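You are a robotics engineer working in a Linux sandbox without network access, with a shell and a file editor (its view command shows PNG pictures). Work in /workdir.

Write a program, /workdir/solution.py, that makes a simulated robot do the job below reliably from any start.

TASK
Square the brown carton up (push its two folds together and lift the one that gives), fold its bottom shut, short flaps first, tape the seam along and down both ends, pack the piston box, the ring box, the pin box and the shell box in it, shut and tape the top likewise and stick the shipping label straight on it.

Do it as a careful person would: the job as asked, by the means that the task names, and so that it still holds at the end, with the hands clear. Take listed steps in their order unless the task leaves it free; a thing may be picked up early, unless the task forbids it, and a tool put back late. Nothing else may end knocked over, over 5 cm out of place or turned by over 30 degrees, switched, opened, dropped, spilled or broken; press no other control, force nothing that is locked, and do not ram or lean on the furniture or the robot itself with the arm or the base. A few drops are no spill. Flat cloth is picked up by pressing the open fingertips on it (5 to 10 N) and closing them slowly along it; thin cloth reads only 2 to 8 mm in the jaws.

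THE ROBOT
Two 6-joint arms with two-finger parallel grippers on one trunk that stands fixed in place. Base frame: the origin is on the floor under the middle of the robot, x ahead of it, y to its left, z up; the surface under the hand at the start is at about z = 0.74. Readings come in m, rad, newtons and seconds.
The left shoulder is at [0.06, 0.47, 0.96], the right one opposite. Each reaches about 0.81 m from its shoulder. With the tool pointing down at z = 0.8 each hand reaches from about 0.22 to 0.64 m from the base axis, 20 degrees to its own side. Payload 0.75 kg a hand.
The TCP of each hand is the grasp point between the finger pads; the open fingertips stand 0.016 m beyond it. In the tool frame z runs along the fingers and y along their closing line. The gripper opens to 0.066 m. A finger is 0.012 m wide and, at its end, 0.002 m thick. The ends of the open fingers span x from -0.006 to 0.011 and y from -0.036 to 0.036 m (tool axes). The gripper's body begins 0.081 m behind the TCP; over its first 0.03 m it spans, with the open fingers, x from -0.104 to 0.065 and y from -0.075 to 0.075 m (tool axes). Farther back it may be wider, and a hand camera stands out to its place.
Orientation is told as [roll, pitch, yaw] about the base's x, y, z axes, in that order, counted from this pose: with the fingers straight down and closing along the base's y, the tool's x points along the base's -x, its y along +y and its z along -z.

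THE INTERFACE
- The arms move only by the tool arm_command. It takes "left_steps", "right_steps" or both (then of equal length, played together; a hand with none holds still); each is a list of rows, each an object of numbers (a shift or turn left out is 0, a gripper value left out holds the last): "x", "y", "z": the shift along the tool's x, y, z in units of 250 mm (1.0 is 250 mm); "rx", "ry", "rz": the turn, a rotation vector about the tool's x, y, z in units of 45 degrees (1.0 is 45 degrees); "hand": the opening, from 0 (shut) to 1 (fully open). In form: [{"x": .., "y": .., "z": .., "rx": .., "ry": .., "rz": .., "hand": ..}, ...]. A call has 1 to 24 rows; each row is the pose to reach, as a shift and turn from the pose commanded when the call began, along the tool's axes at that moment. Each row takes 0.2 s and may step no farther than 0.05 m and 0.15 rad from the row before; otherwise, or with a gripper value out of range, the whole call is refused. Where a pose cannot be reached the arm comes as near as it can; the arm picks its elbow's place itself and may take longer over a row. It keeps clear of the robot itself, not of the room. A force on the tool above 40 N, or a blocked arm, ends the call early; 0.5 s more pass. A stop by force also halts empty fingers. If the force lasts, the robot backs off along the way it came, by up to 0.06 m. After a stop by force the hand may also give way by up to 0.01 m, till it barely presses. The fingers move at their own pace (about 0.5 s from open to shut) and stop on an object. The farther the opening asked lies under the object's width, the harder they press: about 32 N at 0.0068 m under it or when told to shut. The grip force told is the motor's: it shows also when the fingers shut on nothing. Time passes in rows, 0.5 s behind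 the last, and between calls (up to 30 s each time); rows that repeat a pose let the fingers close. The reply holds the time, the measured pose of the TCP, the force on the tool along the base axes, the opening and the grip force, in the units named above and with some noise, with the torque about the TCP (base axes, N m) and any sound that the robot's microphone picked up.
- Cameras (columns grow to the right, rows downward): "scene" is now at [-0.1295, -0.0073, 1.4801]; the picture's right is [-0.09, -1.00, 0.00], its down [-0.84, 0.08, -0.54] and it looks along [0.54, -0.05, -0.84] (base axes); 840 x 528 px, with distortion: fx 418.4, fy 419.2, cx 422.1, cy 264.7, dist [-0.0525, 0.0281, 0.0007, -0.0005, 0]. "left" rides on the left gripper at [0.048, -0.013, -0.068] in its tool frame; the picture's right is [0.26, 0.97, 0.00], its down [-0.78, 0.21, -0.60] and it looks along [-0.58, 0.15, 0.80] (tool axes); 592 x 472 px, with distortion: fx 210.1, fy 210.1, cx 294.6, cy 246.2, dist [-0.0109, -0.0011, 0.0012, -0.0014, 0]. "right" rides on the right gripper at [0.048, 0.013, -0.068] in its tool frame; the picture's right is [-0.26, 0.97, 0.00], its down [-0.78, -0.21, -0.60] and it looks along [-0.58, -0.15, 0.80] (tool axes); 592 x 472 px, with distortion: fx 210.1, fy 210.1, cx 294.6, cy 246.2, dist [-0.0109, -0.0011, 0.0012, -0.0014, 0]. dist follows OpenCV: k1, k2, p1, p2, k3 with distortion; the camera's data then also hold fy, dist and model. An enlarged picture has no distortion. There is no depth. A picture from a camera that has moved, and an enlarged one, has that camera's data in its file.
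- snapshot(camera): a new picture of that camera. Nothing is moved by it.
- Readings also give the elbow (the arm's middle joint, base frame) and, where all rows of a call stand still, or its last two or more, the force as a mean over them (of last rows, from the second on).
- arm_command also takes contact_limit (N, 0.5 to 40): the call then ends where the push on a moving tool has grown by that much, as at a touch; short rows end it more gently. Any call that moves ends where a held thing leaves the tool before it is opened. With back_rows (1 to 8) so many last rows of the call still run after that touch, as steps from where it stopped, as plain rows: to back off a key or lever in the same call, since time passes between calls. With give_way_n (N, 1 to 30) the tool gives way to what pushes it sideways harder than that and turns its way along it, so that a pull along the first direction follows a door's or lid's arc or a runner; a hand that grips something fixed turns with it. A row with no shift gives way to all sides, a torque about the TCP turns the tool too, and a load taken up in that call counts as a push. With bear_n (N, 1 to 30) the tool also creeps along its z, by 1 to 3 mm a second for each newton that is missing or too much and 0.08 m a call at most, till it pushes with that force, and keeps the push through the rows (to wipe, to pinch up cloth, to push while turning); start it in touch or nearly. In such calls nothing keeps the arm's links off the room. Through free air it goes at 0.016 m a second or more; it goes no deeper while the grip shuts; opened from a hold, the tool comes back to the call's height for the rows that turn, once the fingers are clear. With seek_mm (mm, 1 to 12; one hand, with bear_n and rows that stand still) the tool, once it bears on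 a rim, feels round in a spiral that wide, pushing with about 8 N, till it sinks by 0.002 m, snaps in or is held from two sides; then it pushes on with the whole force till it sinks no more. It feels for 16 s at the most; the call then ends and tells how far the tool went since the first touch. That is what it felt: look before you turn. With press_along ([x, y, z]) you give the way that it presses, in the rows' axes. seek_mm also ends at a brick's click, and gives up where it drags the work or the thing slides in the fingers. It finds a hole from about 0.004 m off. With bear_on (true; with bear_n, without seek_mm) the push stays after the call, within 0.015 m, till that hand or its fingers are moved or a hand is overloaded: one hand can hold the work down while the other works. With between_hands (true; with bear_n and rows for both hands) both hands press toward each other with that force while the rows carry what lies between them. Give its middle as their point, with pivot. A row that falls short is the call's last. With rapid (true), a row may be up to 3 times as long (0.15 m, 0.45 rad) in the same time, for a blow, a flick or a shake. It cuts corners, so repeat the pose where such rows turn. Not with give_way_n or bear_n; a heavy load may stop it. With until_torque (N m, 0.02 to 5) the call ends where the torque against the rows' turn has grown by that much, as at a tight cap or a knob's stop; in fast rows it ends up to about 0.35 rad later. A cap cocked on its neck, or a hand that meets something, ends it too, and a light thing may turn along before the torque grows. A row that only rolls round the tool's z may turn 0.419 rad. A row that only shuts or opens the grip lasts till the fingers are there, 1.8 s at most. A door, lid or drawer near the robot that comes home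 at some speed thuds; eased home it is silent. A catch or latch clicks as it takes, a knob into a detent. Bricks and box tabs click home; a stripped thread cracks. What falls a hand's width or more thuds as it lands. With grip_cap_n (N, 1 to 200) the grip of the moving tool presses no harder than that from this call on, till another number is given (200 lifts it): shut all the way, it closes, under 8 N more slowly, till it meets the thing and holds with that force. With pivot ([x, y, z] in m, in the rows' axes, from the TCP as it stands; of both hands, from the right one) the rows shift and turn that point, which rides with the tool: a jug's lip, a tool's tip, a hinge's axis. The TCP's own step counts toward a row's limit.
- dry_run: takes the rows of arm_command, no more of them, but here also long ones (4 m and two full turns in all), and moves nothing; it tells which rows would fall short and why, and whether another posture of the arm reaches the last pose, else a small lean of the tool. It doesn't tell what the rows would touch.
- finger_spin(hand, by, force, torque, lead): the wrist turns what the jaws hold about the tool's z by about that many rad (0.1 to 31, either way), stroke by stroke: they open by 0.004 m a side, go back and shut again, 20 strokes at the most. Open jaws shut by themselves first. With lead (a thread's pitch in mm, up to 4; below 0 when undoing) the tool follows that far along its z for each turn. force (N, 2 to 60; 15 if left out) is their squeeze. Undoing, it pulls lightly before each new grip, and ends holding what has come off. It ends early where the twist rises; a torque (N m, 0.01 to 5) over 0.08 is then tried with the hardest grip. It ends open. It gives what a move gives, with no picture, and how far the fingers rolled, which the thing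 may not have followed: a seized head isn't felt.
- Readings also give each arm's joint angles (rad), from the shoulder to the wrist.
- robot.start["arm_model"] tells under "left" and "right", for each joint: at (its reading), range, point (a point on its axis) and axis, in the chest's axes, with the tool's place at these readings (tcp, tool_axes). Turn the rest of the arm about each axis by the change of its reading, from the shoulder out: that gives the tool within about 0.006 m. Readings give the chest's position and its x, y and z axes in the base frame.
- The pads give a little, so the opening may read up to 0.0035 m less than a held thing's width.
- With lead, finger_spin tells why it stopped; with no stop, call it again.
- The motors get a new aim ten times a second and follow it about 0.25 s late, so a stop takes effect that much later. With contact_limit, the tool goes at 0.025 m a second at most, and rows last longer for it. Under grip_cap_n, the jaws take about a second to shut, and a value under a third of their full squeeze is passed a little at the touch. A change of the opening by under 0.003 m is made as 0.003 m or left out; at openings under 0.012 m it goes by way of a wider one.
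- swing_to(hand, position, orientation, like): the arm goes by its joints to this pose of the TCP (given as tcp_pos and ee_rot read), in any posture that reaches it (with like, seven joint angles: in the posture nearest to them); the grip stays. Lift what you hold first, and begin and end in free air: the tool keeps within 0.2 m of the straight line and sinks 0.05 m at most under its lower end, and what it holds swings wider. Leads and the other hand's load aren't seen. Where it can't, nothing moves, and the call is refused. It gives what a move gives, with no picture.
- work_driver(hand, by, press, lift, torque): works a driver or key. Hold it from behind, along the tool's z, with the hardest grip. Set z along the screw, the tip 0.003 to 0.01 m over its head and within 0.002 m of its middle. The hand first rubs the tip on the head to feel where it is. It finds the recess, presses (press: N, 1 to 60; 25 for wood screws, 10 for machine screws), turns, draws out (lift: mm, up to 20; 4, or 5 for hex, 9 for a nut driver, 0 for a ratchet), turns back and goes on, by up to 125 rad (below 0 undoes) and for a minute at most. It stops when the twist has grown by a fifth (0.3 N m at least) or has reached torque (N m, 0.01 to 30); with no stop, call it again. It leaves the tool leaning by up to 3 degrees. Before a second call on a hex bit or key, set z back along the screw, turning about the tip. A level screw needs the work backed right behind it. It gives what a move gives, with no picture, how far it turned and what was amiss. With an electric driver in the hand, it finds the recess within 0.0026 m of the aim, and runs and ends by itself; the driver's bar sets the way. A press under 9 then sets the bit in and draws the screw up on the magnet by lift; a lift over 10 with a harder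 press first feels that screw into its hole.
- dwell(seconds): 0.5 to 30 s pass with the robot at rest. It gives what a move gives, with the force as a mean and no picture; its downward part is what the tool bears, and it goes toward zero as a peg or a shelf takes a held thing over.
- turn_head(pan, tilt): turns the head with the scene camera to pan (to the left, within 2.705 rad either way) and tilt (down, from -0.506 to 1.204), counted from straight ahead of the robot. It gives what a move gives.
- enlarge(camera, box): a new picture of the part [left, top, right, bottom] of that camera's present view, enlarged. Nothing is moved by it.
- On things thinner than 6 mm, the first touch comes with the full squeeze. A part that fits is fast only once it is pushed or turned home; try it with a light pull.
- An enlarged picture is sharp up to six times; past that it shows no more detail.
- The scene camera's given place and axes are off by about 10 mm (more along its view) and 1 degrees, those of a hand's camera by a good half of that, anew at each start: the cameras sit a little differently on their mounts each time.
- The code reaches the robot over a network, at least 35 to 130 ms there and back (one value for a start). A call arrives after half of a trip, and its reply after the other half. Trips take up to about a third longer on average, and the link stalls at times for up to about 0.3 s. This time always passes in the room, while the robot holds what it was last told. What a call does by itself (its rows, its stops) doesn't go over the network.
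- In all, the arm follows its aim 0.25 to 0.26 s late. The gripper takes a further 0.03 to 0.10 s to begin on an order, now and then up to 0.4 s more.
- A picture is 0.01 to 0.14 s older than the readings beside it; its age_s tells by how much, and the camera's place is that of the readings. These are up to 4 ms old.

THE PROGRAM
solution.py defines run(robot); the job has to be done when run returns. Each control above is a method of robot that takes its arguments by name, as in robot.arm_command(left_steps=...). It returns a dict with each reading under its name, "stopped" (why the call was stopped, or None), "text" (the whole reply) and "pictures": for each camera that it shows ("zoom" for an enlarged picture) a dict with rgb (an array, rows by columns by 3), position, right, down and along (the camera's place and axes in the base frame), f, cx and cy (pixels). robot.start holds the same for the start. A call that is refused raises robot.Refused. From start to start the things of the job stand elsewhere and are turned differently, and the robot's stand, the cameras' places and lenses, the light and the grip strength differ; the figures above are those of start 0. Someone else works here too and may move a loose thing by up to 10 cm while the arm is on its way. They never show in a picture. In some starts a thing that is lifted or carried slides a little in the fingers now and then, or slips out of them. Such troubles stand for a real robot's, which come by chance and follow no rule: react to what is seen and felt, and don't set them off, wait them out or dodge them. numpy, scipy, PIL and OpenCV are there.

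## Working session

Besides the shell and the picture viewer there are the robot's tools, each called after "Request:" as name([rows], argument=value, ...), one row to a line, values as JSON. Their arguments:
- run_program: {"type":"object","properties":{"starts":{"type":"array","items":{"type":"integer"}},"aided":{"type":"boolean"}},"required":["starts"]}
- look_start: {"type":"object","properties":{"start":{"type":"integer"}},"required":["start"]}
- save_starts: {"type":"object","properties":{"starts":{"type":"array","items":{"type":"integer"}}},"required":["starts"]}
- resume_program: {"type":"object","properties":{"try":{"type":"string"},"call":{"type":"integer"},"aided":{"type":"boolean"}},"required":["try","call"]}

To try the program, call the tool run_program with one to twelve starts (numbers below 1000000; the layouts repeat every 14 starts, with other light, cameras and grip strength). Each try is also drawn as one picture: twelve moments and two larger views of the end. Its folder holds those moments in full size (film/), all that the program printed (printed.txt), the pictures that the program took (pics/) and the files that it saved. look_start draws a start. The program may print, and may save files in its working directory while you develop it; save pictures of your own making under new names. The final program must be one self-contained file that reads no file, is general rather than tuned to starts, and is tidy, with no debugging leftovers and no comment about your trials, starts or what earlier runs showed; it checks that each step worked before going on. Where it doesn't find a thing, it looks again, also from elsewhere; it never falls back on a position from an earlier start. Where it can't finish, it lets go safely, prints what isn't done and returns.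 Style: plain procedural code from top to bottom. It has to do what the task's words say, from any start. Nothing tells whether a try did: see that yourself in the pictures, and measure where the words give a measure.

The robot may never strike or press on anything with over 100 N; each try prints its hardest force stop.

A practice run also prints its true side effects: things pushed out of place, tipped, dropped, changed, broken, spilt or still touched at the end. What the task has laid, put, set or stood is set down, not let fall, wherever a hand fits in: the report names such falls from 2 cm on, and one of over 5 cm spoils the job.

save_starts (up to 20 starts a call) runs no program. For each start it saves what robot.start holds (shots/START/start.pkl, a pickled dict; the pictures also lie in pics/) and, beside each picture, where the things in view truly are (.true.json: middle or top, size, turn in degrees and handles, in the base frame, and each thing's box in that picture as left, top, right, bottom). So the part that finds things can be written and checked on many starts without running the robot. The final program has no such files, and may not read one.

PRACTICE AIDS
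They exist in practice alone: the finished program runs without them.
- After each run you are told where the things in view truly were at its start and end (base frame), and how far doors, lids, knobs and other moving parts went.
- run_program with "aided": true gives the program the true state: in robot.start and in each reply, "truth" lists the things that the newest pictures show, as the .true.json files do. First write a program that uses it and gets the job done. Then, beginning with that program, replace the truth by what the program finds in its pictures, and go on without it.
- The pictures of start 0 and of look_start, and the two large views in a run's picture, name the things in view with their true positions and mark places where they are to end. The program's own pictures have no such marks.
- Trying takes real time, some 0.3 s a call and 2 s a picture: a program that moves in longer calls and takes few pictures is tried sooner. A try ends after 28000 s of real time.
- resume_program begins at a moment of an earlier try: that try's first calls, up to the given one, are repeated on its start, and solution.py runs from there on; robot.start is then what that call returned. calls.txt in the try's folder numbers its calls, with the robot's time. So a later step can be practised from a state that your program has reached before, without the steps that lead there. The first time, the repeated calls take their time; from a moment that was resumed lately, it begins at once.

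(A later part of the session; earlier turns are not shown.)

```bash
cd /workdir && cat src/a_motion.py src/c_paths.py
```

```text
"""Erect, tape, pack, shut and label a carton with two soft arms."""
import itertools

import cv2
import numpy as np
from scipy.spatial.transform import Rotation

HANDS = ('left', 'right')
SIDE = {'left': -1.0, 'right': 1.0}
TABLE = 0.74
DOWN = np.diag([-1.0, 1.0, -1.0])
TIP = 0.016
OPEN = 0.066
UPPER_ARM, ARM_OFFSET, FOREARM, HAND_LENGTH = 0.3059, 0.1970, 0.3, 0.1998
JOINT_RANGE = np.array([[-3.05, 3.05], [-1.81, 1.22], [0.4, 2.85], [-3.05, 3.05], [-1.83, 2.19], [-3.05, 3.05]])
PARKED = np.array([0.35, -0.35, 1.6])
# Degrees that each joint yields per newton metre, and degrees that friction holds it back.
OWN_SAG = np.array([0.0, 0.179, 0.07, 0.39, 0.162, 0.0])
LOAD_SAG = np.array([0.35, 0.25, 0.25, 0.7, 0.35, 3.0])
LINK_FLEX = np.array([0.0, 0.02, 0.0, 0.15, 0.15, 0.0])
JOINT_FRICTION = np.array([0.174, 0.31, 0.12, 0.2, 0.25, 0.18])
GEAR_FRICTION = np.array([0.0, 0.096, 0.068, 0.005, 0.036, 0.0])
SHOULDER_STRENGTH = 12.2
NO_LOAD = (0.0, np.zeros(3))

S = {}


class Trouble(Exception):
    """A step that did not work."""


# ---------------------------------------------------------------- geometry

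def vec(*a):
    return np.array(a, float)


def unit(v):
    return np.asarray(v, float) / np.linalg.norm(v)


def cos(degrees):
    return np.cos(np.radians(degrees))


def sin(degrees):
    return np.sin(np.radians(degrees))


def wrap(degrees, period=360):
    return (degrees + period / 2) % period - period / 2


def rot(axis, degrees):
    axis = np.eye(3)['xyz'.index(axis)] if isinstance(axis, str) else unit(axis)
    return cv2.Rodrigues(axis * np.radians(degrees))[0]


def pose(p=(0, 0, 0), R=None):
    T = np.eye(4)
    T[:3, 3] = p
    if R is not None:
        T[:3, :3] = R
    return T


def nudge(v):
    return pose(v[:3], cv2.Rodrigues(np.array(v[3:6], float))[0])


def spot(x, y, yaw, height=0.0):
    return pose((x, y, TABLE + height), rot('z', yaw))


def heading(v):
    return np.degrees(np.arctan2(v[1], v[0]))


def inv(T):
    return pose(-T[:3, :3].T @ T[:3, 3], T[:3, :3].T)


def apply(T, P):
    return np.asarray(P, float) @ T[:3, :3].T + T[:3, 3]


def shifted(T, d):
    return pose(T[:3, 3] + d, T[:3, :3])


def raised(T, height):
    return shifted(T, (0, 0, height))


def turn_between(A, B):
    return Rotation.from_matrix(A[:3, :3].T @ B[:3, :3]).as_rotvec()


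def blend(A, B, t):
    return pose(A[:3, 3] + t * (B[:3, 3] - A[:3, 3]), A[:3, :3] @ cv2.Rodrigues(t * turn_between(A, B))[0])


def axes(z, y=None, x=None):
    z = unit(z)
    y = unit(np.cross(z, np.cross(y, z) if x is None else x))
    return np.c_[np.cross(y, z), y, z]


def at_tip(p, R):
    return pose(np.asarray(p, float) - R[:, 2] * TIP, R)


# ---------------------------------------------------------------- the arms' model

def shoulder(hand):
    return vec(0.06, -0.47 * SIDE[hand], 0.96)


def forward(hand, q):
    s, d = SIDE[hand], np.degrees(q)
    turned = rot('z', s * d[0])
    elbow = shoulder(hand) + turned @ rot('y', d[1] + np.degrees(ARM_OFFSET))[:, 2] * UPPER_ARM
    forearm = turned @ rot('y', d[1] + d[2])
    R = forearm @ rot('z', s * d[3]) @ rot('y', d[4]) @ rot('z', s * d[5])
    return pose(elbow + forearm[:, 2] * FOREARM + R[:, 2] * HAND_LENGTH, R)


def solve(hand, T, wrist):
    """Joint angles for a tool pose, with the wrist bent one way (1) or the other (-1); None if out of reach."""
    s = SIDE[hand]
    w = T[:3, 3] - T[:3, 2] * HAND_LENGTH - shoulder(hand)
    c = (w @ w - UPPER_ARM ** 2 - FOREARM ** 2) / (2 * UPPER_ARM * FOREARM)
    if abs(c) > 1:
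        return None
    bend, turn = np.arccos(c), np.arctan2(w[1], w[0])
    upper = np.arctan2(np.hypot(w[0], w[1]), w[2]) - np.arctan2(FOREARM * np.sin(bend), UPPER_ARM + FOREARM * c)
    M = (rot('z', np.degrees(turn)) @ rot('y', np.degrees(upper + bend))).T @ T[:3, :3]
    return vec(s * turn, upper - ARM_OFFSET, bend + ARM_OFFSET, s * np.arctan2(wrist * M[1, 2], wrist * M[0, 2]),
               wrist * np.arccos(np.clip(M[2, 2], -1, 1)), s * np.arctan2(wrist * M[2, 1], -wrist * M[2, 0]))


def weight_torques(hand, q, load=NO_LOAD):
    """The torques on the joints from the arm's own weight and from its load."""
    def energy(q):
        T = forward(hand, q)
        own = 2.0 * UPPER_ARM * np.cos(q[1] + ARM_OFFSET) + 1.66 * FOREARM * np.cos(q[1] + q[2]) + 0.108 * T[2, 2]
        return 9.81 * vec(own, load[0] * apply(T, load[1])[2])

    return ((np.array([energy(q + d) for d in 1e-4 * np.eye(6)]) - energy(q)) / 1e-4).T


def read_joints(hand):
    return np.delete(S['now'][hand + '_joint angles'], 2)


def joints(hand):
    """The true posture: the motors' readings with their offsets and the links' flex."""
    q = read_joints(hand)
    return q + S['offset'][hand] - np.radians(LINK_FLEX * weight_torques(hand, q, S['load'][hand]).sum(0))


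def measured(hand):
    return forward(hand, joints(hand))


def lead(hand, q):
    """The pose to command so that the soft arm comes to the posture q, which becomes its aim."""
    S['way'][hand] = np.clip(S['way'][hand] + (q - S['q'][hand]) / 0.002, -1, 1)
    S['q'][hand], S['aim'][hand] = q, forward(hand, q)
    own, load = weight_torques(hand, q, S['load'][hand])
    friction = 0.9 * S['way'][hand] * (JOINT_FRICTION + GEAR_FRICTION * np.abs(own + load))
    lag = OWN_SAG * own + LOAD_SAG * load + LINK_FLEX * (own + load) + friction
    return forward(hand, q - S['offset'][hand] + np.radians(lag))


def pressing(hand, T, force, point):
    """The aim at which the soft arm, held at T by what it touches, pushes with this force at this point."""
    q = solve(hand, T, np.sign(S['q'][hand][4]))
    if q is None:
        raise Trouble('the %s arm cannot reach' % hand)
    local = apply(inv(T), point)
    torque = np.array([(apply(forward(hand, q + d), local) - point) @ force for d in 1e-4 * np.eye(6)]) / 1e-4
    return forward(hand, q + np.radians(LOAD_SAG * torque))


def best_posture(hand, path):
    """The posture at the path's first pose from which all of it can be followed, and its room to the joint limits."""
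    poses = path[:1]
    for A, B in zip(path, path[1:]):
        n = int(np.ceil(row_count(A, B, 0.2, 1.0)))
        poses += [blend(A, B, (k + 1) / n) for k in range(n)]
    best = (None, -9.0)
    for wrist in (np.sign(S['q'][hand][4]), -np.sign(S['q'][hand][4])):
        qs = [solve(hand, T, wrist) for T in poses]
        if any(q is None for q in qs):
            break
        qs = np.unwrap(qs, axis=0)
        low, high = JOINT_RANGE.T + S['offset'][hand]
        room = min((qs - low).min(), (high - qs).min(), 0.9 - np.abs(np.diff(qs, axis=0)).max(initial=0))
        if room > best[1] and best[1] < 0.15:
            best = (qs[0], room)
    return best


def gripper_points(width):
    """Points on the outside of the fingers, the rail, the two cameras and the wrist, in tool axes."""
    half = width / 2
    sections = [((-0.002, 0.009), half + 0.002, TIP), ((-0.011, 0.015), half + 0.012, -0.01),
                ((-0.018, 0.021), half + 0.02, -0.032), ((-0.027, 0.027), min(0.075, half + 0.03), -0.055),
                ((-0.025, 0.025), 0.075, -0.081), ((-0.025, 0.025), 0.04, -0.081), ((-0.025, 0.025), 0.075, -0.104),
                ((0.04, 0.064), 0.03, -0.068), ((0.04, 0.064), 0.03, -0.1), ((-0.104, -0.065), 0.025, -0.1),
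                ((-0.112, -0.06), 0.025, -0.145), ((-0.035, 0.035), 0.035, -0.17), ((-0.035, 0.035), 0.04, -0.23)]
    return np.array([(x, s * y, z) for xs, y, z in sections for x in xs for s in (-1, 0, 1) if s or z < -0.06])


def distance_to(points, solid):
    """How far the nearest of these points is from a solid, which is a pose and three half sizes."""
    d = np.abs(apply(inv(solid[0]), points)) - solid[1]
    return (np.linalg.norm(np.maximum(d, 0), axis=1) + np.minimum(d.max(1), 0)).min()


def clearance(path, width, solids=()):
    """The least gap between the gripper on this path and the solids, the robot itself and the table."""
    local = gripper_points(width)
    points = np.vstack([apply(T, local) for T in path])
    robot = [(pose((-0.325, 0, 0.536)), vec(0.5, 1.0, 0.3))] + [(pose(shoulder(hand)), vec(0.09, 0.1, 0.13)) for hand in HANDS]
    body = points[np.tile(local[:, 2] < -0.02, len(path))]
    return min([body[:, 2].min() - TABLE] + [distance_to(points, solid) for solid in (*robot, *solids)])


def margin(hand, path, width=OPEN, solids=()):
    """How comfortable a path is: 1 with ample room for the joints and the gripper, below 0 if it cannot be done."""
    gap = clearance(path, width, solids) / 0.015
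    return gap if gap < 0 else min(1.0, gap, best_posture(hand, path)[1] / 0.15)


def choose(options, score):
    """The first of the options that is comfortable, else the best that can be done at all."""
    best, best_score = None, 0.0
    for option in options:
        value = score(option)
        if value > best_score + 0.05:
            best, best_score = option, value
        if best_score > 0.95:
            break
    if best is None:
        raise Trouble('no free way for the arms')
    return best


# ---------------------------------------------------------------- moving

def call(name, **args):
    try:
        reply = getattr(S['robot'], name)(**args)
    except S['robot'].Refused as refusal:
        halted()
        raise Trouble('%s was refused: %s' % (name, refusal)) from refusal
    if 'clock' in reply:
        S['now'] = reply
    S['heard'] += ' '.join(line for line in reply['text'].split('\n') if 'heard' in line)
    return reply


def halted():
    """At the start and after a stop, the command of each arm is about the pose that it reads."""
    S['adrift'] = set(HANDS)
    for hand in HANDS:
        turn = Rotation.from_euler('xyz', S['now'][hand + '_ee_rot']).as_matrix()
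        S['sent'][hand] = pose(S['now'][hand + '_tcp_pos'], turn @ DOWN)
        S['q'][hand], S['aim'][hand] = joints(hand), measured(hand)


def row_count(A, B, speed, turn):
    return max(np.linalg.norm(B[:3, 3] - A[:3, 3]) / speed, np.linalg.norm(turn_between(A, B)) / turn) / 0.2


def play(paths, grips=None, **options):
    """Lead the arms through rows of postures, 24 to a call. Returns why they stopped, or None."""
    rows = {hand: [] for hand in paths}
    last = {hand: S['sent'][hand] for hand in paths}
    for postures in zip(*paths.values()):
        to = {hand: lead(hand, q) for hand, q in zip(paths, postures)}
        n = max(1, int(np.ceil(max(row_count(last[hand], to[hand], 0.24, 0.72) for hand in paths))))
        for hand in paths:
            rows[hand] += [blend(last[hand], to[hand], (k + 1) / n) for k in range(n)]
        last = to
    for first in range(0, len(rows[hand]), 24):
        args = {hand + '_steps': [] for hand in paths}
        for hand in paths:
            for T in rows[hand][first:first + 24]:
                d = inv(S['sent'][hand]) @ T
                values = np.r_[d[:3, 3] / 0.25, turn_between(np.eye(4), d) / (np.pi / 4)]
                row = dict(zip(('x', 'y', 'z', 'rx', 'ry', 'rz'), values.tolist()))
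                if grips and hand in grips:
                    row['hand'] = float(np.clip(grips[hand] / OPEN, 0, 1))
                args[hand + '_steps'].append(row)
            S['sent'][hand] = T
        reply = call('arm_command', **args, **options)
        stopped = reply['stopped'] or ('a pose was out of reach' if 'out of reach' in reply['text'] else None)
        if stopped:
            halted()
            return stopped
    return None


def move(goals, speed=0.15, grips=None, turn=0.5, **options):
    """Straight moves through the given poses, all hands in step. Returns why they stopped, or None."""
    goals = {hand: goal if isinstance(goal, list) else [goal] for hand, goal in goals.items()}
    last = {hand: S['aim'][hand] for hand in goals}
    paths = {hand: [S['q'][hand]] for hand in goals}
    for i in range(max(len(goal) for goal in goals.values())):
        to = {hand: goal[min(i, len(goal) - 1)] for hand, goal in goals.items()}
        n = max(1, int(np.ceil(max(row_count(last[hand], to[hand], speed, turn) for hand in goals))))
        for hand, path in paths.items():
            for k in range(n):
                q = solve(hand, blend(last[hand], to[hand], (k + 1) / n), np.sign(path[-1][4]))
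                if q is None:
                    raise Trouble('the %s arm cannot reach' % hand)
                path.append(np.unwrap([path[-1], q], axis=0)[1])
        last = to
    return play({hand: path[1:] for hand, path in paths.items()}, grips, **options)


def swing(goals, speed=0.22, grips=None):
    """Move through the given postures along straight lines in joint space, all hands in step."""
    paths = {}
    for hand, postures in goals.items():
        path = [S['q'][hand]]
        for q in np.atleast_2d(postures):
            line = [forward(hand, between) for between in np.linspace(path[-1], q, 7)]
            n = sum(row_count(A, B, speed, 0.65) for A, B in zip(line, line[1:]))
            n = max(1, int(np.ceil(max(n, np.abs(q - path[-1]).max() / 0.16))))
            path += list(np.linspace(path[-1], q, n + 1)[1:])
        paths[hand] = path[1:]
    n = max(len(path) for path in paths.values())
    stopped = play({hand: path + path[-1:] * (n - len(path)) for hand, path in paths.items()}, grips)
    for hand in goals:
        if not stopped and (hand in S['adrift'] or np.abs(joints(hand) - S['q'][hand]).max() > 0.15):
            anchor(hand)
    return stopped


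def anchor(hand):
    """Tell the arm its aim and posture in absolute terms, since rows only count from the last command."""
    T = lead(hand, S['q'][hand])
    call('swing_to', hand=hand, position=T[:3, 3].tolist(), like=np.insert(S['q'][hand], 2, 0.0).tolist(),
         orientation=Rotation.from_matrix(T[:3, :3] @ DOWN).as_euler('xyz').tolist())
    S['sent'][hand] = T
    S['adrift'].discard(hand)


def parking(q):
    return np.r_[PARKED, q[3:]]


def parked(hand):
    return np.abs(S['q'][hand][:3] - PARKED).max() < 0.05


def park(*hands):
    """Take the hands up and aside, out of the head camera's way."""
    away = [hand for hand in hands or HANDS if not parked(hand)]
    if away:
        swing({hand: parking(S['q'][hand]) for hand in away})


def route(hand, q):
    """Postures that lead to q: directly if the gripper keeps its height, else by way of the parking place."""
    now = S['q'][hand]
    points = gripper_points(OPEN)
    for postures in ([q], [parking(q), q], [parking(now), q]):
        line = np.vstack([np.linspace(a, b, 9) for a, b in zip([now] + postures, postures)])
        lows = [apply(forward(hand, between), points)[:, 2].min() for between in line]
        if min(lows) > min(lows[0], lows[-1], TABLE + 0.28) - 0.01:
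            return postures
    return [parking(now), parking(q), q]


def goto(paths, grips=None):
    """Bring each hand to the first pose of its path, in a posture from which it can follow the rest."""
    goals = {}
    for hand, path in paths.items():
        q, room = best_posture(hand, path)
        if room < 0:
            raise Trouble('the %s arm cannot reach' % hand)
        goals[hand] = route(hand, q)
    if swing(goals, grips=grips):
        raise Trouble('a hand met something on its way')


def squeeze(widths, **options):
    """Work the grippers while the arms stand still."""
    rows = {hand + '_steps': [{'hand': float(np.clip(width / OPEN, 0, 1))}] * 4 for hand, width in widths.items()}
    if call('arm_command', **rows, **options)['stopped']:
        halted()


# ---------------------------------------------------------------- the hands' paths
# C is the carton's frame on the table: x along it, toward the right hand's end. H is the height of its rim.

END = LENGTH / 2 + CARD
FOLDING = (10, 25, 40, 55, 70, 80, 90)
SPREADING = (14, -10, -35, -60, -85, -105, -125)


def tip_at(point, R):
    """The pose with the middle of the fingertips at this point."""
    return pose(point - R @ (0.004, 0, TIP), R)


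def dragging_path(hand, A, B, tilt, roll):
    """Shut fingers come down on the flat carton at A, take it along to B and rise."""
    middle = blend(A, B, 0.5)
    point = apply(middle, (WIDTH / 2, 0, 0.009)) - (0, 0.1 * SIDE[hand], 0)
    T = tip_at(point, rot(vec(SIDE[hand], -0.8, 0), tilt) @ DOWN @ rot('z', roll * SIDE[hand]))
    path = [blend(A, B, t) @ inv(middle) @ T for t in np.linspace(0, 1, 7)]
    return [raised(path[0], 0.07)] + path + [raised(path[-1], 0.07)]


def opening_paths(F):
    """Both hands come down at the folds, push them together, and the right one raises its fold in an arc.

    Each path lists: above, down, five steps of pushing, six of raising, four of bending over, four of leaving."""
    chisel = rot('y', -45) @ rot('z', 90) @ DOWN
    wedge = rot('y', 45) @ rot('z', 180) @ DOWN
    left = [(-0.014, 0.09), (-0.014, 0.0014)] + [(-0.002, 0.0014)] * 11 + [(-0.04, 0.005), (-0.1, 0.05)] + [(-0.12, 0.12)] * 6
    right = [(0.165, 0.09), (0.165, 0.0064)] + [(0.152, z) for z in (0.0064, 0.0064, 0.012, 0.022, 0.034)]
    arc = [(30, 0.138), (45, 0.14), (60, 0.14), (75, 0.14), (90, 0.14), (105, 0.14), (115, 0.13), (120, 0.13),
           (130, 0.13), (140, 0.13), (120, 0.14), (100, 0.14), (80, 0.16), (65, 0.2)]
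    right += [(r * cos(a), 0.005 + r * sin(a)) for a, r in arc]
    return {'left': [F @ at_tip((x - LENGTH / 2, 0, z), chisel) for x, z in left],
            'right': [F @ at_tip((x + LENGTH / 2, 0, z), wedge) for x, z in right]}


def end_hold(hand, B, tilt, gap, roll):
    """Both fingertips at the hand's end wall. B is the middle of the walls, with y along the fingertips' line."""
    inward = vec(-SIDE[hand], 0, 0)
    R = rot('y', -SIDE[hand] * tilt) @ axes(inward, x=(0, 0, -1)) @ rot('z', roll)
    return B @ tip_at(-inward * (END + gap + 0.005 * abs(sin(tilt))), R)


def carry_path(hand, keys, roll):
    """Come down beside the end wall, hold it through the keys (pose, tilt), let go and rise."""
    (first, tilt), (last, last_tilt) = keys[0], keys[-1]
    before, after = end_hold(hand, first, tilt, 0.028, roll), end_hold(hand, last, last_tilt, 0.028, roll)
    held = [end_hold(hand, B, angle, -0.002, roll) for B, angle in keys]
    return [raised(before, 0.07), before] + held + [after, raised(after, 0.07)]


def sliding(A, B, H):
    return [(raised(blend(A, B, t), H - 0.04), 64) for t in np.linspace(0, 1, 7)]


def standing_up(A, B):
    """From lying at A to standing at B on the flaps that point away from the robot."""
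    keys = []
    for t in np.linspace(0, 1, 10):
        height = (ON_FLAPS - LONG_WALL / 2) * sin(90 * t) + (WIDTH / 2 + CARD) * cos(90 * t) + 0.015 * min(1, 4 * t)
        keys.append((raised(blend(A, B, t), height) @ pose(R=rot('x', 90 - 90 * t)) @ pose((0, 0.018, 0)), 35))
    return keys + [(raised(keys[-1][0], -0.016), 35)]


def turning_over(A, B, way):
    """From standing on the flaps at A, rolling over in the air, to standing on the bottom at B."""
    start, end = ON_FLAPS - LONG_WALL / 2, ON_BOTTOM - LONG_WALL / 2
    keys = [(raised(A, start), 35), (raised(B, start + 0.035), 35)]
    keys += [(raised(B, start + 0.035) @ pose(R=rot('x', way * a)), 35 * cos(a)) for a in range(15, 181, 15)]
    return keys + [(raised(B, end + height) @ pose(R=rot('x', 180)), -35) for height in (0.02, -0.003)]


def straddle(hand, C, outside, z, roll):
    """The fingers across the hand's end wall, their middle so far outside of it."""
    s = SIDE[hand]
    R = rot('y', s * 10) @ axes((0, 0, -1), y=(1, 0, 0)) @ rot('z', roll)
    return C @ tip_at(vec(s * (LENGTH / 2 + outside), 0, z), R)


def short_flap_path(hand, C, H, roll):
    """The inner finger of the open hand lays the short flap over, then both fingers straddle flap and wall."""
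    inner = [(0.035, 0.12), (0.035, 0.06), (0.01, 0.06), (-0.02, 0.055), (-0.043, 0.035), (-0.05, 0.012), (-0.047, -0.025),
             (-0.034, -0.042)]
    return [straddle(hand, C, u + OPEN / 2, H - 0.003 + z, roll) for u, z in inner]


def flap_point(side, H, angle, radius, outside):
    """A point beside the long flap on the side of +y (1) or -y (-1) that has turned inward by the angle."""
    return vec(0, side * (WIDTH / 2 - radius * sin(angle) + outside * cos(angle)),
               H + radius * cos(angle) + outside * sin(angle))


def from_side(side, slope, skew=0):
    """The tool pointing across the carton from that side, so many degrees downward and turned toward its +x."""
    return rot('z', side * skew) @ axes((0, -side * cos(slope), -sin(slope)), x=(0, -side * sin(slope), cos(slope)))


def long_flap_path(hand, C, H, start, skew, roll):
    """Shut fingers come down outside the hand's long flap, get behind it and follow it round until it is flat."""
    side, path = -SIDE[hand], []
    steps = [(start, 0.09), (start, 0.06), (0.6 * start, 0.06), (0.2 * start, 0.06)] + [(a, 0.06 - a / 5000) for a in FOLDING]
    for angle, radius in steps:
        R = from_side(1, 35, skew) if hand == 'left' else from_side(-1, 55, skew * np.clip((70 - angle) / 110, 0, 1))
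        path.append(C @ tip_at(flap_point(side, H, angle, radius, 0.008) - (0.02, 0, 0), R @ rot('z', roll)))
    return [shifted(path[0], C[:3, :3] @ (0, side * 0.01, 0.05))] + path


def presser(C, y, z, skew):
    """The left fingers, shut and lying low, with their tips at this place on top of the carton."""
    return C @ tip_at(vec(-0.02, y, z + 0.005), from_side(1, 27, skew))


def spreading_path(hand, C, H, side, roll):
    """A fingertip draws the long flap on that side outward and bends it down."""
    path = []
    for angle in SPREADING:
        R = rot('x', 8 * (side < 0)) @ rot('y', SIDE[hand] * 33) @ axes((0, 0, -1), y=(0, 1, 0)) @ rot('z', roll)
        path.append(C @ tip_at(flap_point(side, H, angle, 0.06, -0.002), R))
    return [raised(path[0], 0.06)] + path


def gun_hold(droop):
    """The tool in the gun's frame: on the handle's front, the gun's nose hanging down by the angle."""
    return pose((0.038, 0, 0.002), rot('y', -droop) @ rot('z', 180) @ DOWN)


def rolling_gun(C, x, z, pitch, normal):
    """The gun's pose with its roller touching this place in the seam's plane, pointing along the pitch."""
    R = axes((0, -1, 0), x=(cos(pitch), 0, sin(pitch)))
    return C @ pose(vec(x + 0.012 * cos(normal), 0, z + 0.012 * sin(normal)) - R @ ROLLER, R)


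def tape_course(H):
    """The roller's way over the carton in four legs: x, z, the gun's pitch, the face's normal and the push."""
    top = H + 0.002
    up = [(END + 0.022, H - 0.058, 220, 0, 0)] + [(END, H - z, 220, 0, 5.5) for z in (0.058, 0.04, 0.02, 0, -0.012, -0.024)]
    up += [(0.097, top, 240, 90, 2), (0.097, top, 265, 90, 9), (0.08, top, 270, 90, 11), (0.06, top, 270, 90, 11)]
    along = [(x, top, 275, 90, 12) for x in (0.03, -0.02, -0.06, -0.09)] + [(-0.1, top, 290, 90, 8), (-0.1, top, 305, 90, 2)]
    down = [(-END - 0.012, top, 320, 135, 0), (-END - 0.003, H - 0.008, 325, 180, 0), (-END, H - 0.01, 325, 180, 4)]
    down += [(-END, H - z, 325, 180, 5.5) for z in (0.02, 0.04, 0.062 if H == ON_FLAPS else 0.052, 0.035, 0.014)]
    off = [(-END - 0.006, H - 0.012, 322, 180, 0), (-END - 0.012, H, 310, 180, 0), (-END - 0.012, H + 0.075, 290, 180, 0)]
    return up, along, down, off
```

```bash
cd /workdir && cat src/d_steps.py
```

```text
# ---------------------------------------------------------------- planning the bench

ROLLS = (0, 180)
SKEWS = (0, 20, 35, 48, 56)


def obstacles(*without):
    return [solid for name, solids in S['things'].items() if name not in without for solid in solids]


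def corners(solid):
    return apply(solid[0], list(itertools.product(*[(-half, 0, half) for half in solid[1]])))


def gap_between(solid, others):
    return min([1.0] + [min(distance_to(corners(solid), other), distance_to(corners(other), solid)) for other in others])


def flat_solid(F):
    return F @ pose((WIDTH / 2, 0, 0)), vec((LENGTH + WIDTH) / 2, LONG_WALL / 2 + FLAP, 0.012)


def standing_solid(C, H):
    return raised(C, H / 2), vec(END, WIDTH / 2 + CARD, H / 2)


def best_path(hand, paths, width=OPEN, solids=None):
    solids = obstacles() if solids is None else solids
    return choose(paths, lambda path: margin(hand, path, width, solids))


def holding_paths(keys):
    return {hand: best_path(hand, [carry_path(hand, keys, roll) for roll in ROLLS]) for hand in HANDS}


def seam_margin(C, H, start, skew, solids):
    path = long_flap_path('left', C, H, start, skew, 0) + [presser(C, y, H, skew) for y in (-0.016, 0.05)]
    return margin('left', path, 0, solids)


def strength_margin(guns, hold):
    """How easily the right shoulder bears the tape gun at these poses."""
    postures = [solve('right', G @ hold, 1) for G in guns]
    if any(q is None for q in postures):
        return -1.0
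    load = (GUN_MASS, apply(inv(hold), GUN_CENTRE))
    return (SHOULDER_STRENGTH + min(weight_torques('right', q, load)[:, 1].sum() for q in postures)) / 0.7


def taping_margins(C):
    """How comfortably each thing can be done that shuts and tapes a carton at C, from below 0 to 1."""
    solids = obstacles(*BOXES)
    yield (min(on_mat(p) for p in corners(standing_solid(C, 0))) + 0.05) / 0.03
    yield gap_between((C @ pose((0.21, 0, 0.1)), vec(0.11, 0.026, 0.1)), S['things']['feeder']) / 0.025
    yield gap_between(standing_solid(C, ON_FLAPS), solids) / 0.06
    for H, start in ((ON_FLAPS, -15), (ON_BOTTOM, -80)):
        course = [rolling_gun(shifted(C, (0, 0.008, 0)), *step[:4]) for leg in tape_course(H) for step in leg]
        yield strength_margin([course[0], course[-6]], gun_hold(48))
        for droop in (56, 44):
            yield margin('right', [G @ gun_hold(droop) for G in course], 0.02, S['things']['feeder'])
        yield max(seam_margin(shifted(C, (0, -0.008, 0)), H, start, skew, solids) for skew in SKEWS[:-1])
        for hand in HANDS:
            yield max(margin(hand, carry_path(hand, sliding(C, C, H)[:1], roll), OPEN, solids) for roll in ROLLS)


def taping_margin(C):
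    least = 1.0
    for value in taping_margins(C):
        least = min(least, value)
        if least <= 0:
            break
    return least


def see_gun():
    G = search('tape gun', find_gun)
    S['things']['gun'] = gun_solids(G)
    return G


def see_label():
    L = search('shipping label', find_label)
    S['things']['feeder'] = feeder_solids(L)
    return L


def survey():
    S['gun home'] = see_gun()
    see_label()
    for name in BOXES:
        see_box(name)


def taping_place():
    places = [spot(x, y, yaw) for x in np.arange(0.32, 0.42, 0.015) for y in np.arange(-0.21, 0, 0.015)
              for yaw in range(-31, -59, -3)]
    places.sort(key=lambda C: abs(C[0, 3] - 0.36) + abs(C[1, 3] + 0.15) + abs(heading(C[:3, 0]) + 46) / 300)
    return choose(places, taping_margin)


def plan_bench(F):
    """Choose where the carton is opened, where it is turned and packed, and where it is taped."""
    front = 0.5 - on_mat((0.5, -0.1))
    S['taping'] = taping_place()
    S['packing'] = spot(max(0.38, front + 0.1), 0.02, -90)
    places = [spot(x, y, -90) for x in max(0.38, front + 0.115) + vec(0, 0.025) for y in (0.02, -0.02, 0.06, 0.1, 0.14)]
    places.sort(key=lambda A: abs(A[1, 3] - 0.02) + 0.3 * np.linalg.norm(A[:2, 3] - F[:2, 3]))
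    S['opening'] = choose(places, lambda A: min(
        gap_between(flat_solid(A), obstacles(*BOXES)) / 0.04,
        clearance(opening_paths(A)['right'], OPEN, obstacles(*BOXES)) / 0.012, 1.0))


def work_zones(F):
    """Where no box may stand while the carton is handled."""
    sweep = [flat_solid(blend(F, S['opening'], t)) for t in np.linspace(0, 1, 5)]
    return [(T, half + 0.025) for T, half in sweep] + [
        (S['opening'] @ pose((0.05, 0, 0)), vec(0.33, 0.06, 0.1)), (S['packing'], vec(0.14, 0.17, 0.1)),
        (S['packing'], vec(0.33, 0.05, 0.1)), (S['taping'] @ pose((0.09, 0, 0)), vec(0.26, 0.14, 0.1))]


# ---------------------------------------------------------------- steps that are common

def settle(hand, T):
    """Come to a pose in spite of the joints' friction. Returns the shift that the aim needed."""
    for _ in range(3):
        miss = T[:3, 3] - measured(hand)[:3, 3]
        if np.linalg.norm(miss) > 0.002:
            move({hand: shifted(S['aim'][hand], np.clip(miss, -0.01, 0.01))}, 0.05)
    return S['aim'][hand][:3, 3] - T[:3, 3]


def advance(goals, speed, grips=None, **options):
    stopped = move(goals, speed, grips, **options)
    if stopped:
        raise Trouble('the arms were stopped: %s' % stopped)


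def pushing(hand, T, force):
    return pressing(hand, T, force, apply(T, (0, 0, TIP)))


def opening_of(hand):
    return S['now'][hand + '_opening']


def moved(A, B, distance=0.004, degrees=3):
    return np.linalg.norm(A[:2, 3] - B[:2, 3]) > distance or abs(wrap(heading(A[:3, 0]) - heading(B[:3, 0]), 180)) > degrees


def way_out(hand):
    """Back along the fingers and up, as far as the arm can follow."""
    T = measured(hand)
    back, rise = shifted(T, -0.025 * T[:3, 2]), np.clip(TABLE + 0.27 - T[2, 3], 0.04, 0.2)
    for path in ([back, raised(back, rise)], [back, raised(back, rise / 2)], [raised(T, rise / 2)], [back]):
        q, room = best_posture(hand, [T] + path)
        if room > -0.02 and q[4] * S['q'][hand][4] > 0:
            return path
    return [T]


def withdraw():
    """Lift the hands clear of whatever they are at, put back what they hold and park them."""
    ways = {hand: way_out(hand) for hand in HANDS if not parked(hand)}
    if ways:
        move(ways, 0.08)
    if S['held']:
        S['held'][1](*S['held'][2:])
    S['load'] = dict.fromkeys(HANDS, NO_LOAD)
    park()


def persist(step, *args):
    """Do a step, and do it again from a fresh look if it did not work."""
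    for attempt in range(4):
        try:
            if attempt:
                withdraw()
            return step(*args)
        except Trouble as trouble:
            print('%s: %s' % (step.__name__.replace('_', ' '), trouble))
    raise Trouble('%s failed four times' % step.__name__.replace('_', ' '))


def lose(hand, name):
    S['load'][hand], S['held'] = NO_LOAD, None
    S['dropped'].add(name)
    raise Trouble('the %s slipped out' % name)


# ---------------------------------------------------------------- boxes

def box_hold(half, tilt, turn):
    """A tool pose in a box's frame, near its top and tilted about the closing line."""
    tips = max(half[2] - max(0.014, 0.7 * half[2]), 0.004 + 0.009 * abs(sin(tilt)) - half[2])
    return pose((0, 0, tips + TIP * cos(tilt)), rot('z', turn) @ rot('y', tilt) @ DOWN) @ pose((-0.004, 0, 0))


def box_holds(half, tilts):
    """Holds of a box from its four sides, each with the width between the jaws."""
    return [(box_hold(half, tilt, turn), 2 * half[int(turn % 180 == 0)]) for tilt in tilts for turn in (0, 90, 180, 270)]


def aloft(hand, T):
    """A pose over T and higher than the carton, leaning toward the shoulder if it is far from that."""
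    way = (T[:3, 3] - shoulder(hand)) * (1, 1, 0)
    lean = np.interp(np.linalg.norm(way), (0.4, 0.6), (0, 25)) * max(0, -T[2, 2]) ** 4
    return pose((*T[:2, 3], TABLE + 0.25), rot(np.cross(way, (0, 0, 1)), lean) @ T[:3, :3])


def backed(T, distance):
    """The pose drawn back along the fingers and a little upward."""
    return shifted(T, distance * unit(vec(0, 0, 0.3) - T[:3, 2]))


def from_above(hand, T):
    return [aloft(hand, backed(T, 0.1)), backed(T, 0.1), T]


def see_box(name):
    S['things'][name] = [search(name, find_box, name)]
    return S['things'][name][0]


def sighted(hand, name, B, half):
    """The pose of the box that was at B, as the hand's camera sees it now."""
    view = look(hand)
    seen = box_from_above(view, name, B, half)
    if seen is None:
        seen, size = fit_box(view, name, B[:3, 3], 0.03) or (None, None)
        if seen is None or abs(size[2] - half[2]) > 0.001:
            raise Trouble('the %s is no longer where it was' % name)
    turn = wrap(heading(seen[:3, 0]) - heading(B[:3, 0]), 90 if abs(half[0] - half[1]) < 0.001 else 180)
    if abs(turn) > 20 or np.linalg.norm(seen[:3, 3] - B[:3, 3]) > 0.03:
        raise Trouble('the %s was moved' % name)
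    return pose(seen[:3, 3], rot('z', turn) @ B[:3, :3])


def pick_box(hand, name, hold, width):
    """Look at the box from just above, grip it and lift it."""
    B, half = S['things'][name][0]
    goto({hand: from_above(hand, B @ hold)}, {hand: OPEN})
    for distance in (0.1, 0.045):
        advance({hand: backed(B @ hold, distance)}, 0.15)
        B = sighted(hand, name, B, half)
    path, above = from_above(hand, B @ hold), backed(B @ hold, 0.045)
    advance({hand: above}, 0.06)
    advance({hand: shifted(path[-1], settle(hand, above))}, 0.05)
    settle(hand, path[-1])
    squeeze({hand: 0})
    if abs(opening_of(hand) + 0.0015 - width) > 0.004:
        squeeze({hand: OPEN})
        raise Trouble('the grip missed the %s' % name)
    S['load'][hand] = (0.1, np.zeros(3))
    S['held'] = (hand, put_box, hand, name, path, width)
    advance({hand: path[-2::-1]}, 0.12)


def put_box(hand, name, path, width):
    """Carry the held box to the path's first pose, lower it along the rest until it rests, let go and rise."""
    def check_held():
        if opening_of(hand) < width - 0.006:
            lose(hand, name)

    check_held()
    goto({hand: path})
    check_held()
    above = raised(path[-1], 0.02)
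    advance({hand: path[1:-1] + [raised(path[-1], 0.06)]}, 0.08)
    check_held()
    if all(move({hand: above}, 0.025, contact_limit=15) for _ in range(2)):
        print('the %s rests on something' % name)
    else:
        move({hand: shifted(path[-1], settle(hand, above))}, 0.025, contact_limit=15)
    S['load'][hand], S['held'] = NO_LOAD, None
    squeeze({hand: width + 0.007})
    advance({hand: [raised(S['aim'][hand], 0.03)] + path[-2:0:-1]}, 0.08)


def left_reach(point):
    return np.linalg.norm(point[:2] - shoulder('left')[:2])


def free_spots(name, zones, taken):
    """Places for a box, the best first: out of the work zones and near the left hand, else merely vacant."""
    others = obstacles(name)
    spots = []
    for x, y in itertools.product(np.arange(0.27, 0.66, 0.02), np.arange(-0.1, 0.6, 0.02)):
        point = vec(x, y, TABLE)
        if on_mat(point) > 0.045 and min(distance_to([point], solid) for solid in others + taken) > 0.06:
            aside = min([1.0] + [distance_to([point], zone) for zone in zones]) > 0.045 and left_reach(point) < 0.67
            spots.append((np.hypot(x - 0.38, y - 0.38) + (0 if aside else 1), x, y))
    return [place[1:] for place in sorted(spots)]


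def shifting_plan(name, zones, taken):
    """A hand, a hold, its width and a pose that bring the box to the best spot that can be reached."""
    B, half = S['things'][name][0]
    solids, spots, best = obstacles(name), free_spots(name, zones, taken), None
    for hand in HANDS:
        for hold, width in box_holds(half, (0, 15, -15, 30, -30, 45, -45, 57, -57)):
            if margin(hand, from_above(hand, B @ hold), OPEN, solids) > 0.4:
                for rank, (x, y) in enumerate(spots[:None if best is None else best[0]]):
                    lean = heading(vec(x, y, 0) - shoulder(hand)) - heading(hold[:3, 2] + 0.01 * hold[:3, 0])
                    targets = [spot(x, y, lean + turn, half[2]) for turn in (0, 45, -45)]
                    targets = [T for T in targets if solve(hand, raised(T @ hold, 0.1), 1) is not None
                               and margin(hand, from_above(hand, T @ hold), OPEN, solids) > 0.6]
                    if targets:
                        best = (rank, hand, hold, width, targets[0])
                        break
    if best is None:
        raise Trouble('no hand can fetch the %s' % name)
    return best[1:]


def shift_box(name, zones, taken):
    see_box(name)
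    hand, hold, width, target = shifting_plan(name, zones, taken)
    pick_box(hand, name, hold, width)
    path = from_above(hand, target @ hold)
    put_box(hand, name, path, width)
    advance({hand: path[0]}, 0.15)
    park(hand)
    see_box(name)


def in_the_way(name, zones):
    solid = S['things'][name][0]
    return gap_between(solid, zones) < 0 or left_reach(solid[0][:3, 3]) > 0.68


def clear_bench():
    """Move the boxes out of the work zones, to where the left hand can take them later."""
    survey()
    F = see_flat()
    plan_bench(F)
    zones = work_zones(F)
    for _ in range(10):
        names = [name for name in BOXES if in_the_way(name, zones)]
        if not names:
            return
        nearest = min(names, key=lambda name: left_reach(S['things'][name][0][0][:3, 3]))
        persist(shift_box, nearest, zones, [flat_solid(F)])
    raise Trouble('there is no room for the boxes')


# ---------------------------------------------------------------- erecting the carton

UPRIGHT, SPREAD, SHUT = (0, 0, 0, 0), (-60, 0, -60, 0), (90, 90, 90, 90)
FLAP_STATES = (UPRIGHT, SPREAD, SHUT, (0, 95, 0, 95), (-60, 95, -60, 95), (45, 95, 45, 95))


def see_flat():
    return spot(*search('flat carton', find_flat))


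def check_place(finder, where):
    """With the hands about to touch the carton, make sure that it is still where it was seen."""
    now = finder(look())
    if now is not None and moved(spot(*now[:3]), where, 0.008, 4):
        raise Trouble('the carton was moved')


def place_flat():
    """Draw the flat carton to where it is opened."""
    for _ in range(5):
        F = see_flat()
        if not moved(F, S['opening'], 0.02, 6) and F[1, 0] < 0:
            return
        goal = blend(F, S['opening'], min(1.0, 1.0 / np.linalg.norm(turn_between(F, S['opening']))))
        paths = {hand: best_path(hand, [dragging_path(hand, F, goal, tilt, roll) for tilt in (0, 12, 25) for roll in (90, 0, 180)], 0)
                 for hand in HANDS}
        goto(paths, dict.fromkeys(HANDS, 0))
        check_place(find_flat, F)
        advance({hand: raised(paths[hand][1], 0.01) for hand in HANDS}, 0.1)
        advance({hand: [pushing(hand, T, vec(0, 0, -6)) for T in paths[hand][1:-1]] for hand in HANDS}, 0.06)
        advance({hand: paths[hand][-1] for hand in HANDS}, 0.1)
        park()
    raise Trouble('the flat carton does not follow the fingers')


def square_up():
    """Push the folds together, raise the one that gives and bend the tube past square so that it stays open."""
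    place_flat()
    F = see_flat()
    paths = opening_paths(F)
    goto(paths, {'left': 0, 'right': OPEN})
    check_place(find_flat, F)
    advance({hand: raised(paths[hand][1], 0.02) for hand in HANDS}, 0.1)
    advance({hand: raised(paths[hand][1], -0.004) for hand in HANDS}, 0.04)
    for hand in HANDS:
        level = measured(hand)[2, 3] - paths[hand][1][2, 3]
        paths[hand] = [raised(T, level) for T in paths[hand]]
        for k, push in enumerate((0, 0, 8, 18, 20, 22, 22, 12, 8, 6, 4, 3, 2) if hand == 'left' else (0, 0, 8, 18, 20, 22, 22)):
            paths[hand][k] = pushing(hand, paths[hand][k], -SIDE[hand] * push * F[:3, 0] - (0, 0, 2))
    advance({hand: paths[hand][2:7] for hand in HANDS}, 0.03)
    advance({hand: paths[hand][7:17] for hand in HANDS}, 0.06)
    advance({hand: paths[hand][17:] for hand in HANDS}, 0.12)
    park()
    if search('opened carton', find_lying)[3] < 68:
        raise Trouble('the carton did not stay open')


def carry(paths, force):
    """Hold the carton between the hands with this force along their paths."""
    held = {hand: [] for hand in HANDS}
    for left, right in zip(paths['left'][2:-2], paths['right'][2:-2]):
        for hand, T in zip(HANDS, (left, right)):
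            held[hand].append(pushing(hand, T, -SIDE[hand] * force * unit(right[:3, 3] - left[:3, 3])))
    advance({hand: paths[hand][1] for hand in HANDS}, 0.1)
    advance({hand: held[hand][0] for hand in HANDS}, 0.04)
    advance({hand: held[hand][1:-1] for hand in HANDS}, 0.07, turn=0.4)
    advance({hand: [held[hand][-1], paths[hand][-2]] for hand in HANDS}, 0.04)
    advance({hand: paths[hand][-1] for hand in HANDS}, 0.1)
    park()


def stand_up():
    """Tip the lying tube up on its top flaps, so that its bottom faces upward."""
    S.update(rim=ON_FLAPS, flaps=UPRIGHT, carton=S['packing'])
    if find_lying(look()) is not None or not stands(ON_FLAPS, UPRIGHT):
        x, y, yaw, shear = search('opened carton', find_lying)
        A = spot(x, y, yaw) @ pose((WIDTH / 2 * cos(shear), 0, 0))
        paths = holding_paths(standing_up(A, S['packing']))
        goto(paths, dict.fromkeys(HANDS, 0.06))
        check_place(find_lying, spot(x, y, yaw))
        carry(paths, 5)
        if find_lying(look()) is not None:
            raise Trouble('the carton still lies')
        see_standing()


def stands(H, flaps):
    return find_standing(look(), H, S['carton'], [flaps]) is not None


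def see_standing():
    """The frame of the standing carton, turned by half a turn if need be so that x points to the right."""
    C, angles, S['shear'] = search('standing carton', find_standing, S['rim'], S['carton'], [S['flaps'], *FLAP_STATES])
    if C[:2, 0] @ (0.4, -1) < 0:
        C, angles = C @ pose(R=rot('z', 180)), np.roll(angles, 2)
    S['carton'], S['long flaps'] = C, angles[[0, 2]]
    return C


def check_standing():
    """With the hands about to touch the carton, make sure that it still stands where it was seen."""
    now = find_standing(look(), S['rim'], S['carton'], [S['flaps'], *FLAP_STATES])
    if now is not None and moved(now[0], S['carton'], 0.008, 4):
        raise Trouble('the carton was moved')


def slide(goal):
    """Slide the standing carton to a place between both hands."""
    for _ in range(3):
        C = see_standing()
        if not moved(C, goal, 0.015, 4) and abs(S['shear'] - 90) < 5:
            return C
        paths = holding_paths(sliding(C, goal, S['rim']))
        goto(paths, dict.fromkeys(HANDS, 0.06))
        check_standing()
        carry(paths, 5 if S['rim'] == ON_FLAPS else 11)
        S['carton'] = goal
    raise Trouble('the carton does not come to its place')


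def fold_short_flaps():
    """Lay both short flaps over and pinch each against its wall, so that it stays down."""
    C = see_standing()
    if moved(C, S['packing'], 0.04, 12) or abs(S['shear'] - 90) > 8:
        C = slide(S['packing'])
    paths = {hand: best_path(hand, [short_flap_path(hand, C, S['rim'], roll) for roll in ROLLS]) for hand in HANDS}
    goto(paths, dict.fromkeys(HANDS, OPEN))
    check_standing()
    advance({hand: paths[hand][1:] for hand in HANDS}, 0.06)
    squeeze(dict.fromkeys(HANDS, 0.014))
    call('dwell', seconds=2)
    pinched = all(opening_of(hand) < 0.02 for hand in HANDS)
    squeeze(dict.fromkeys(HANDS, OPEN))
    advance({hand: [paths[hand][-2], raised(paths[hand][-2], 0.12)] for hand in HANDS}, 0.06)
    park()
    S['flaps'] = (S['flaps'][0], 95, S['flaps'][2], 95)
    if not pinched:
        raise Trouble('a short flap was not pinched')
```

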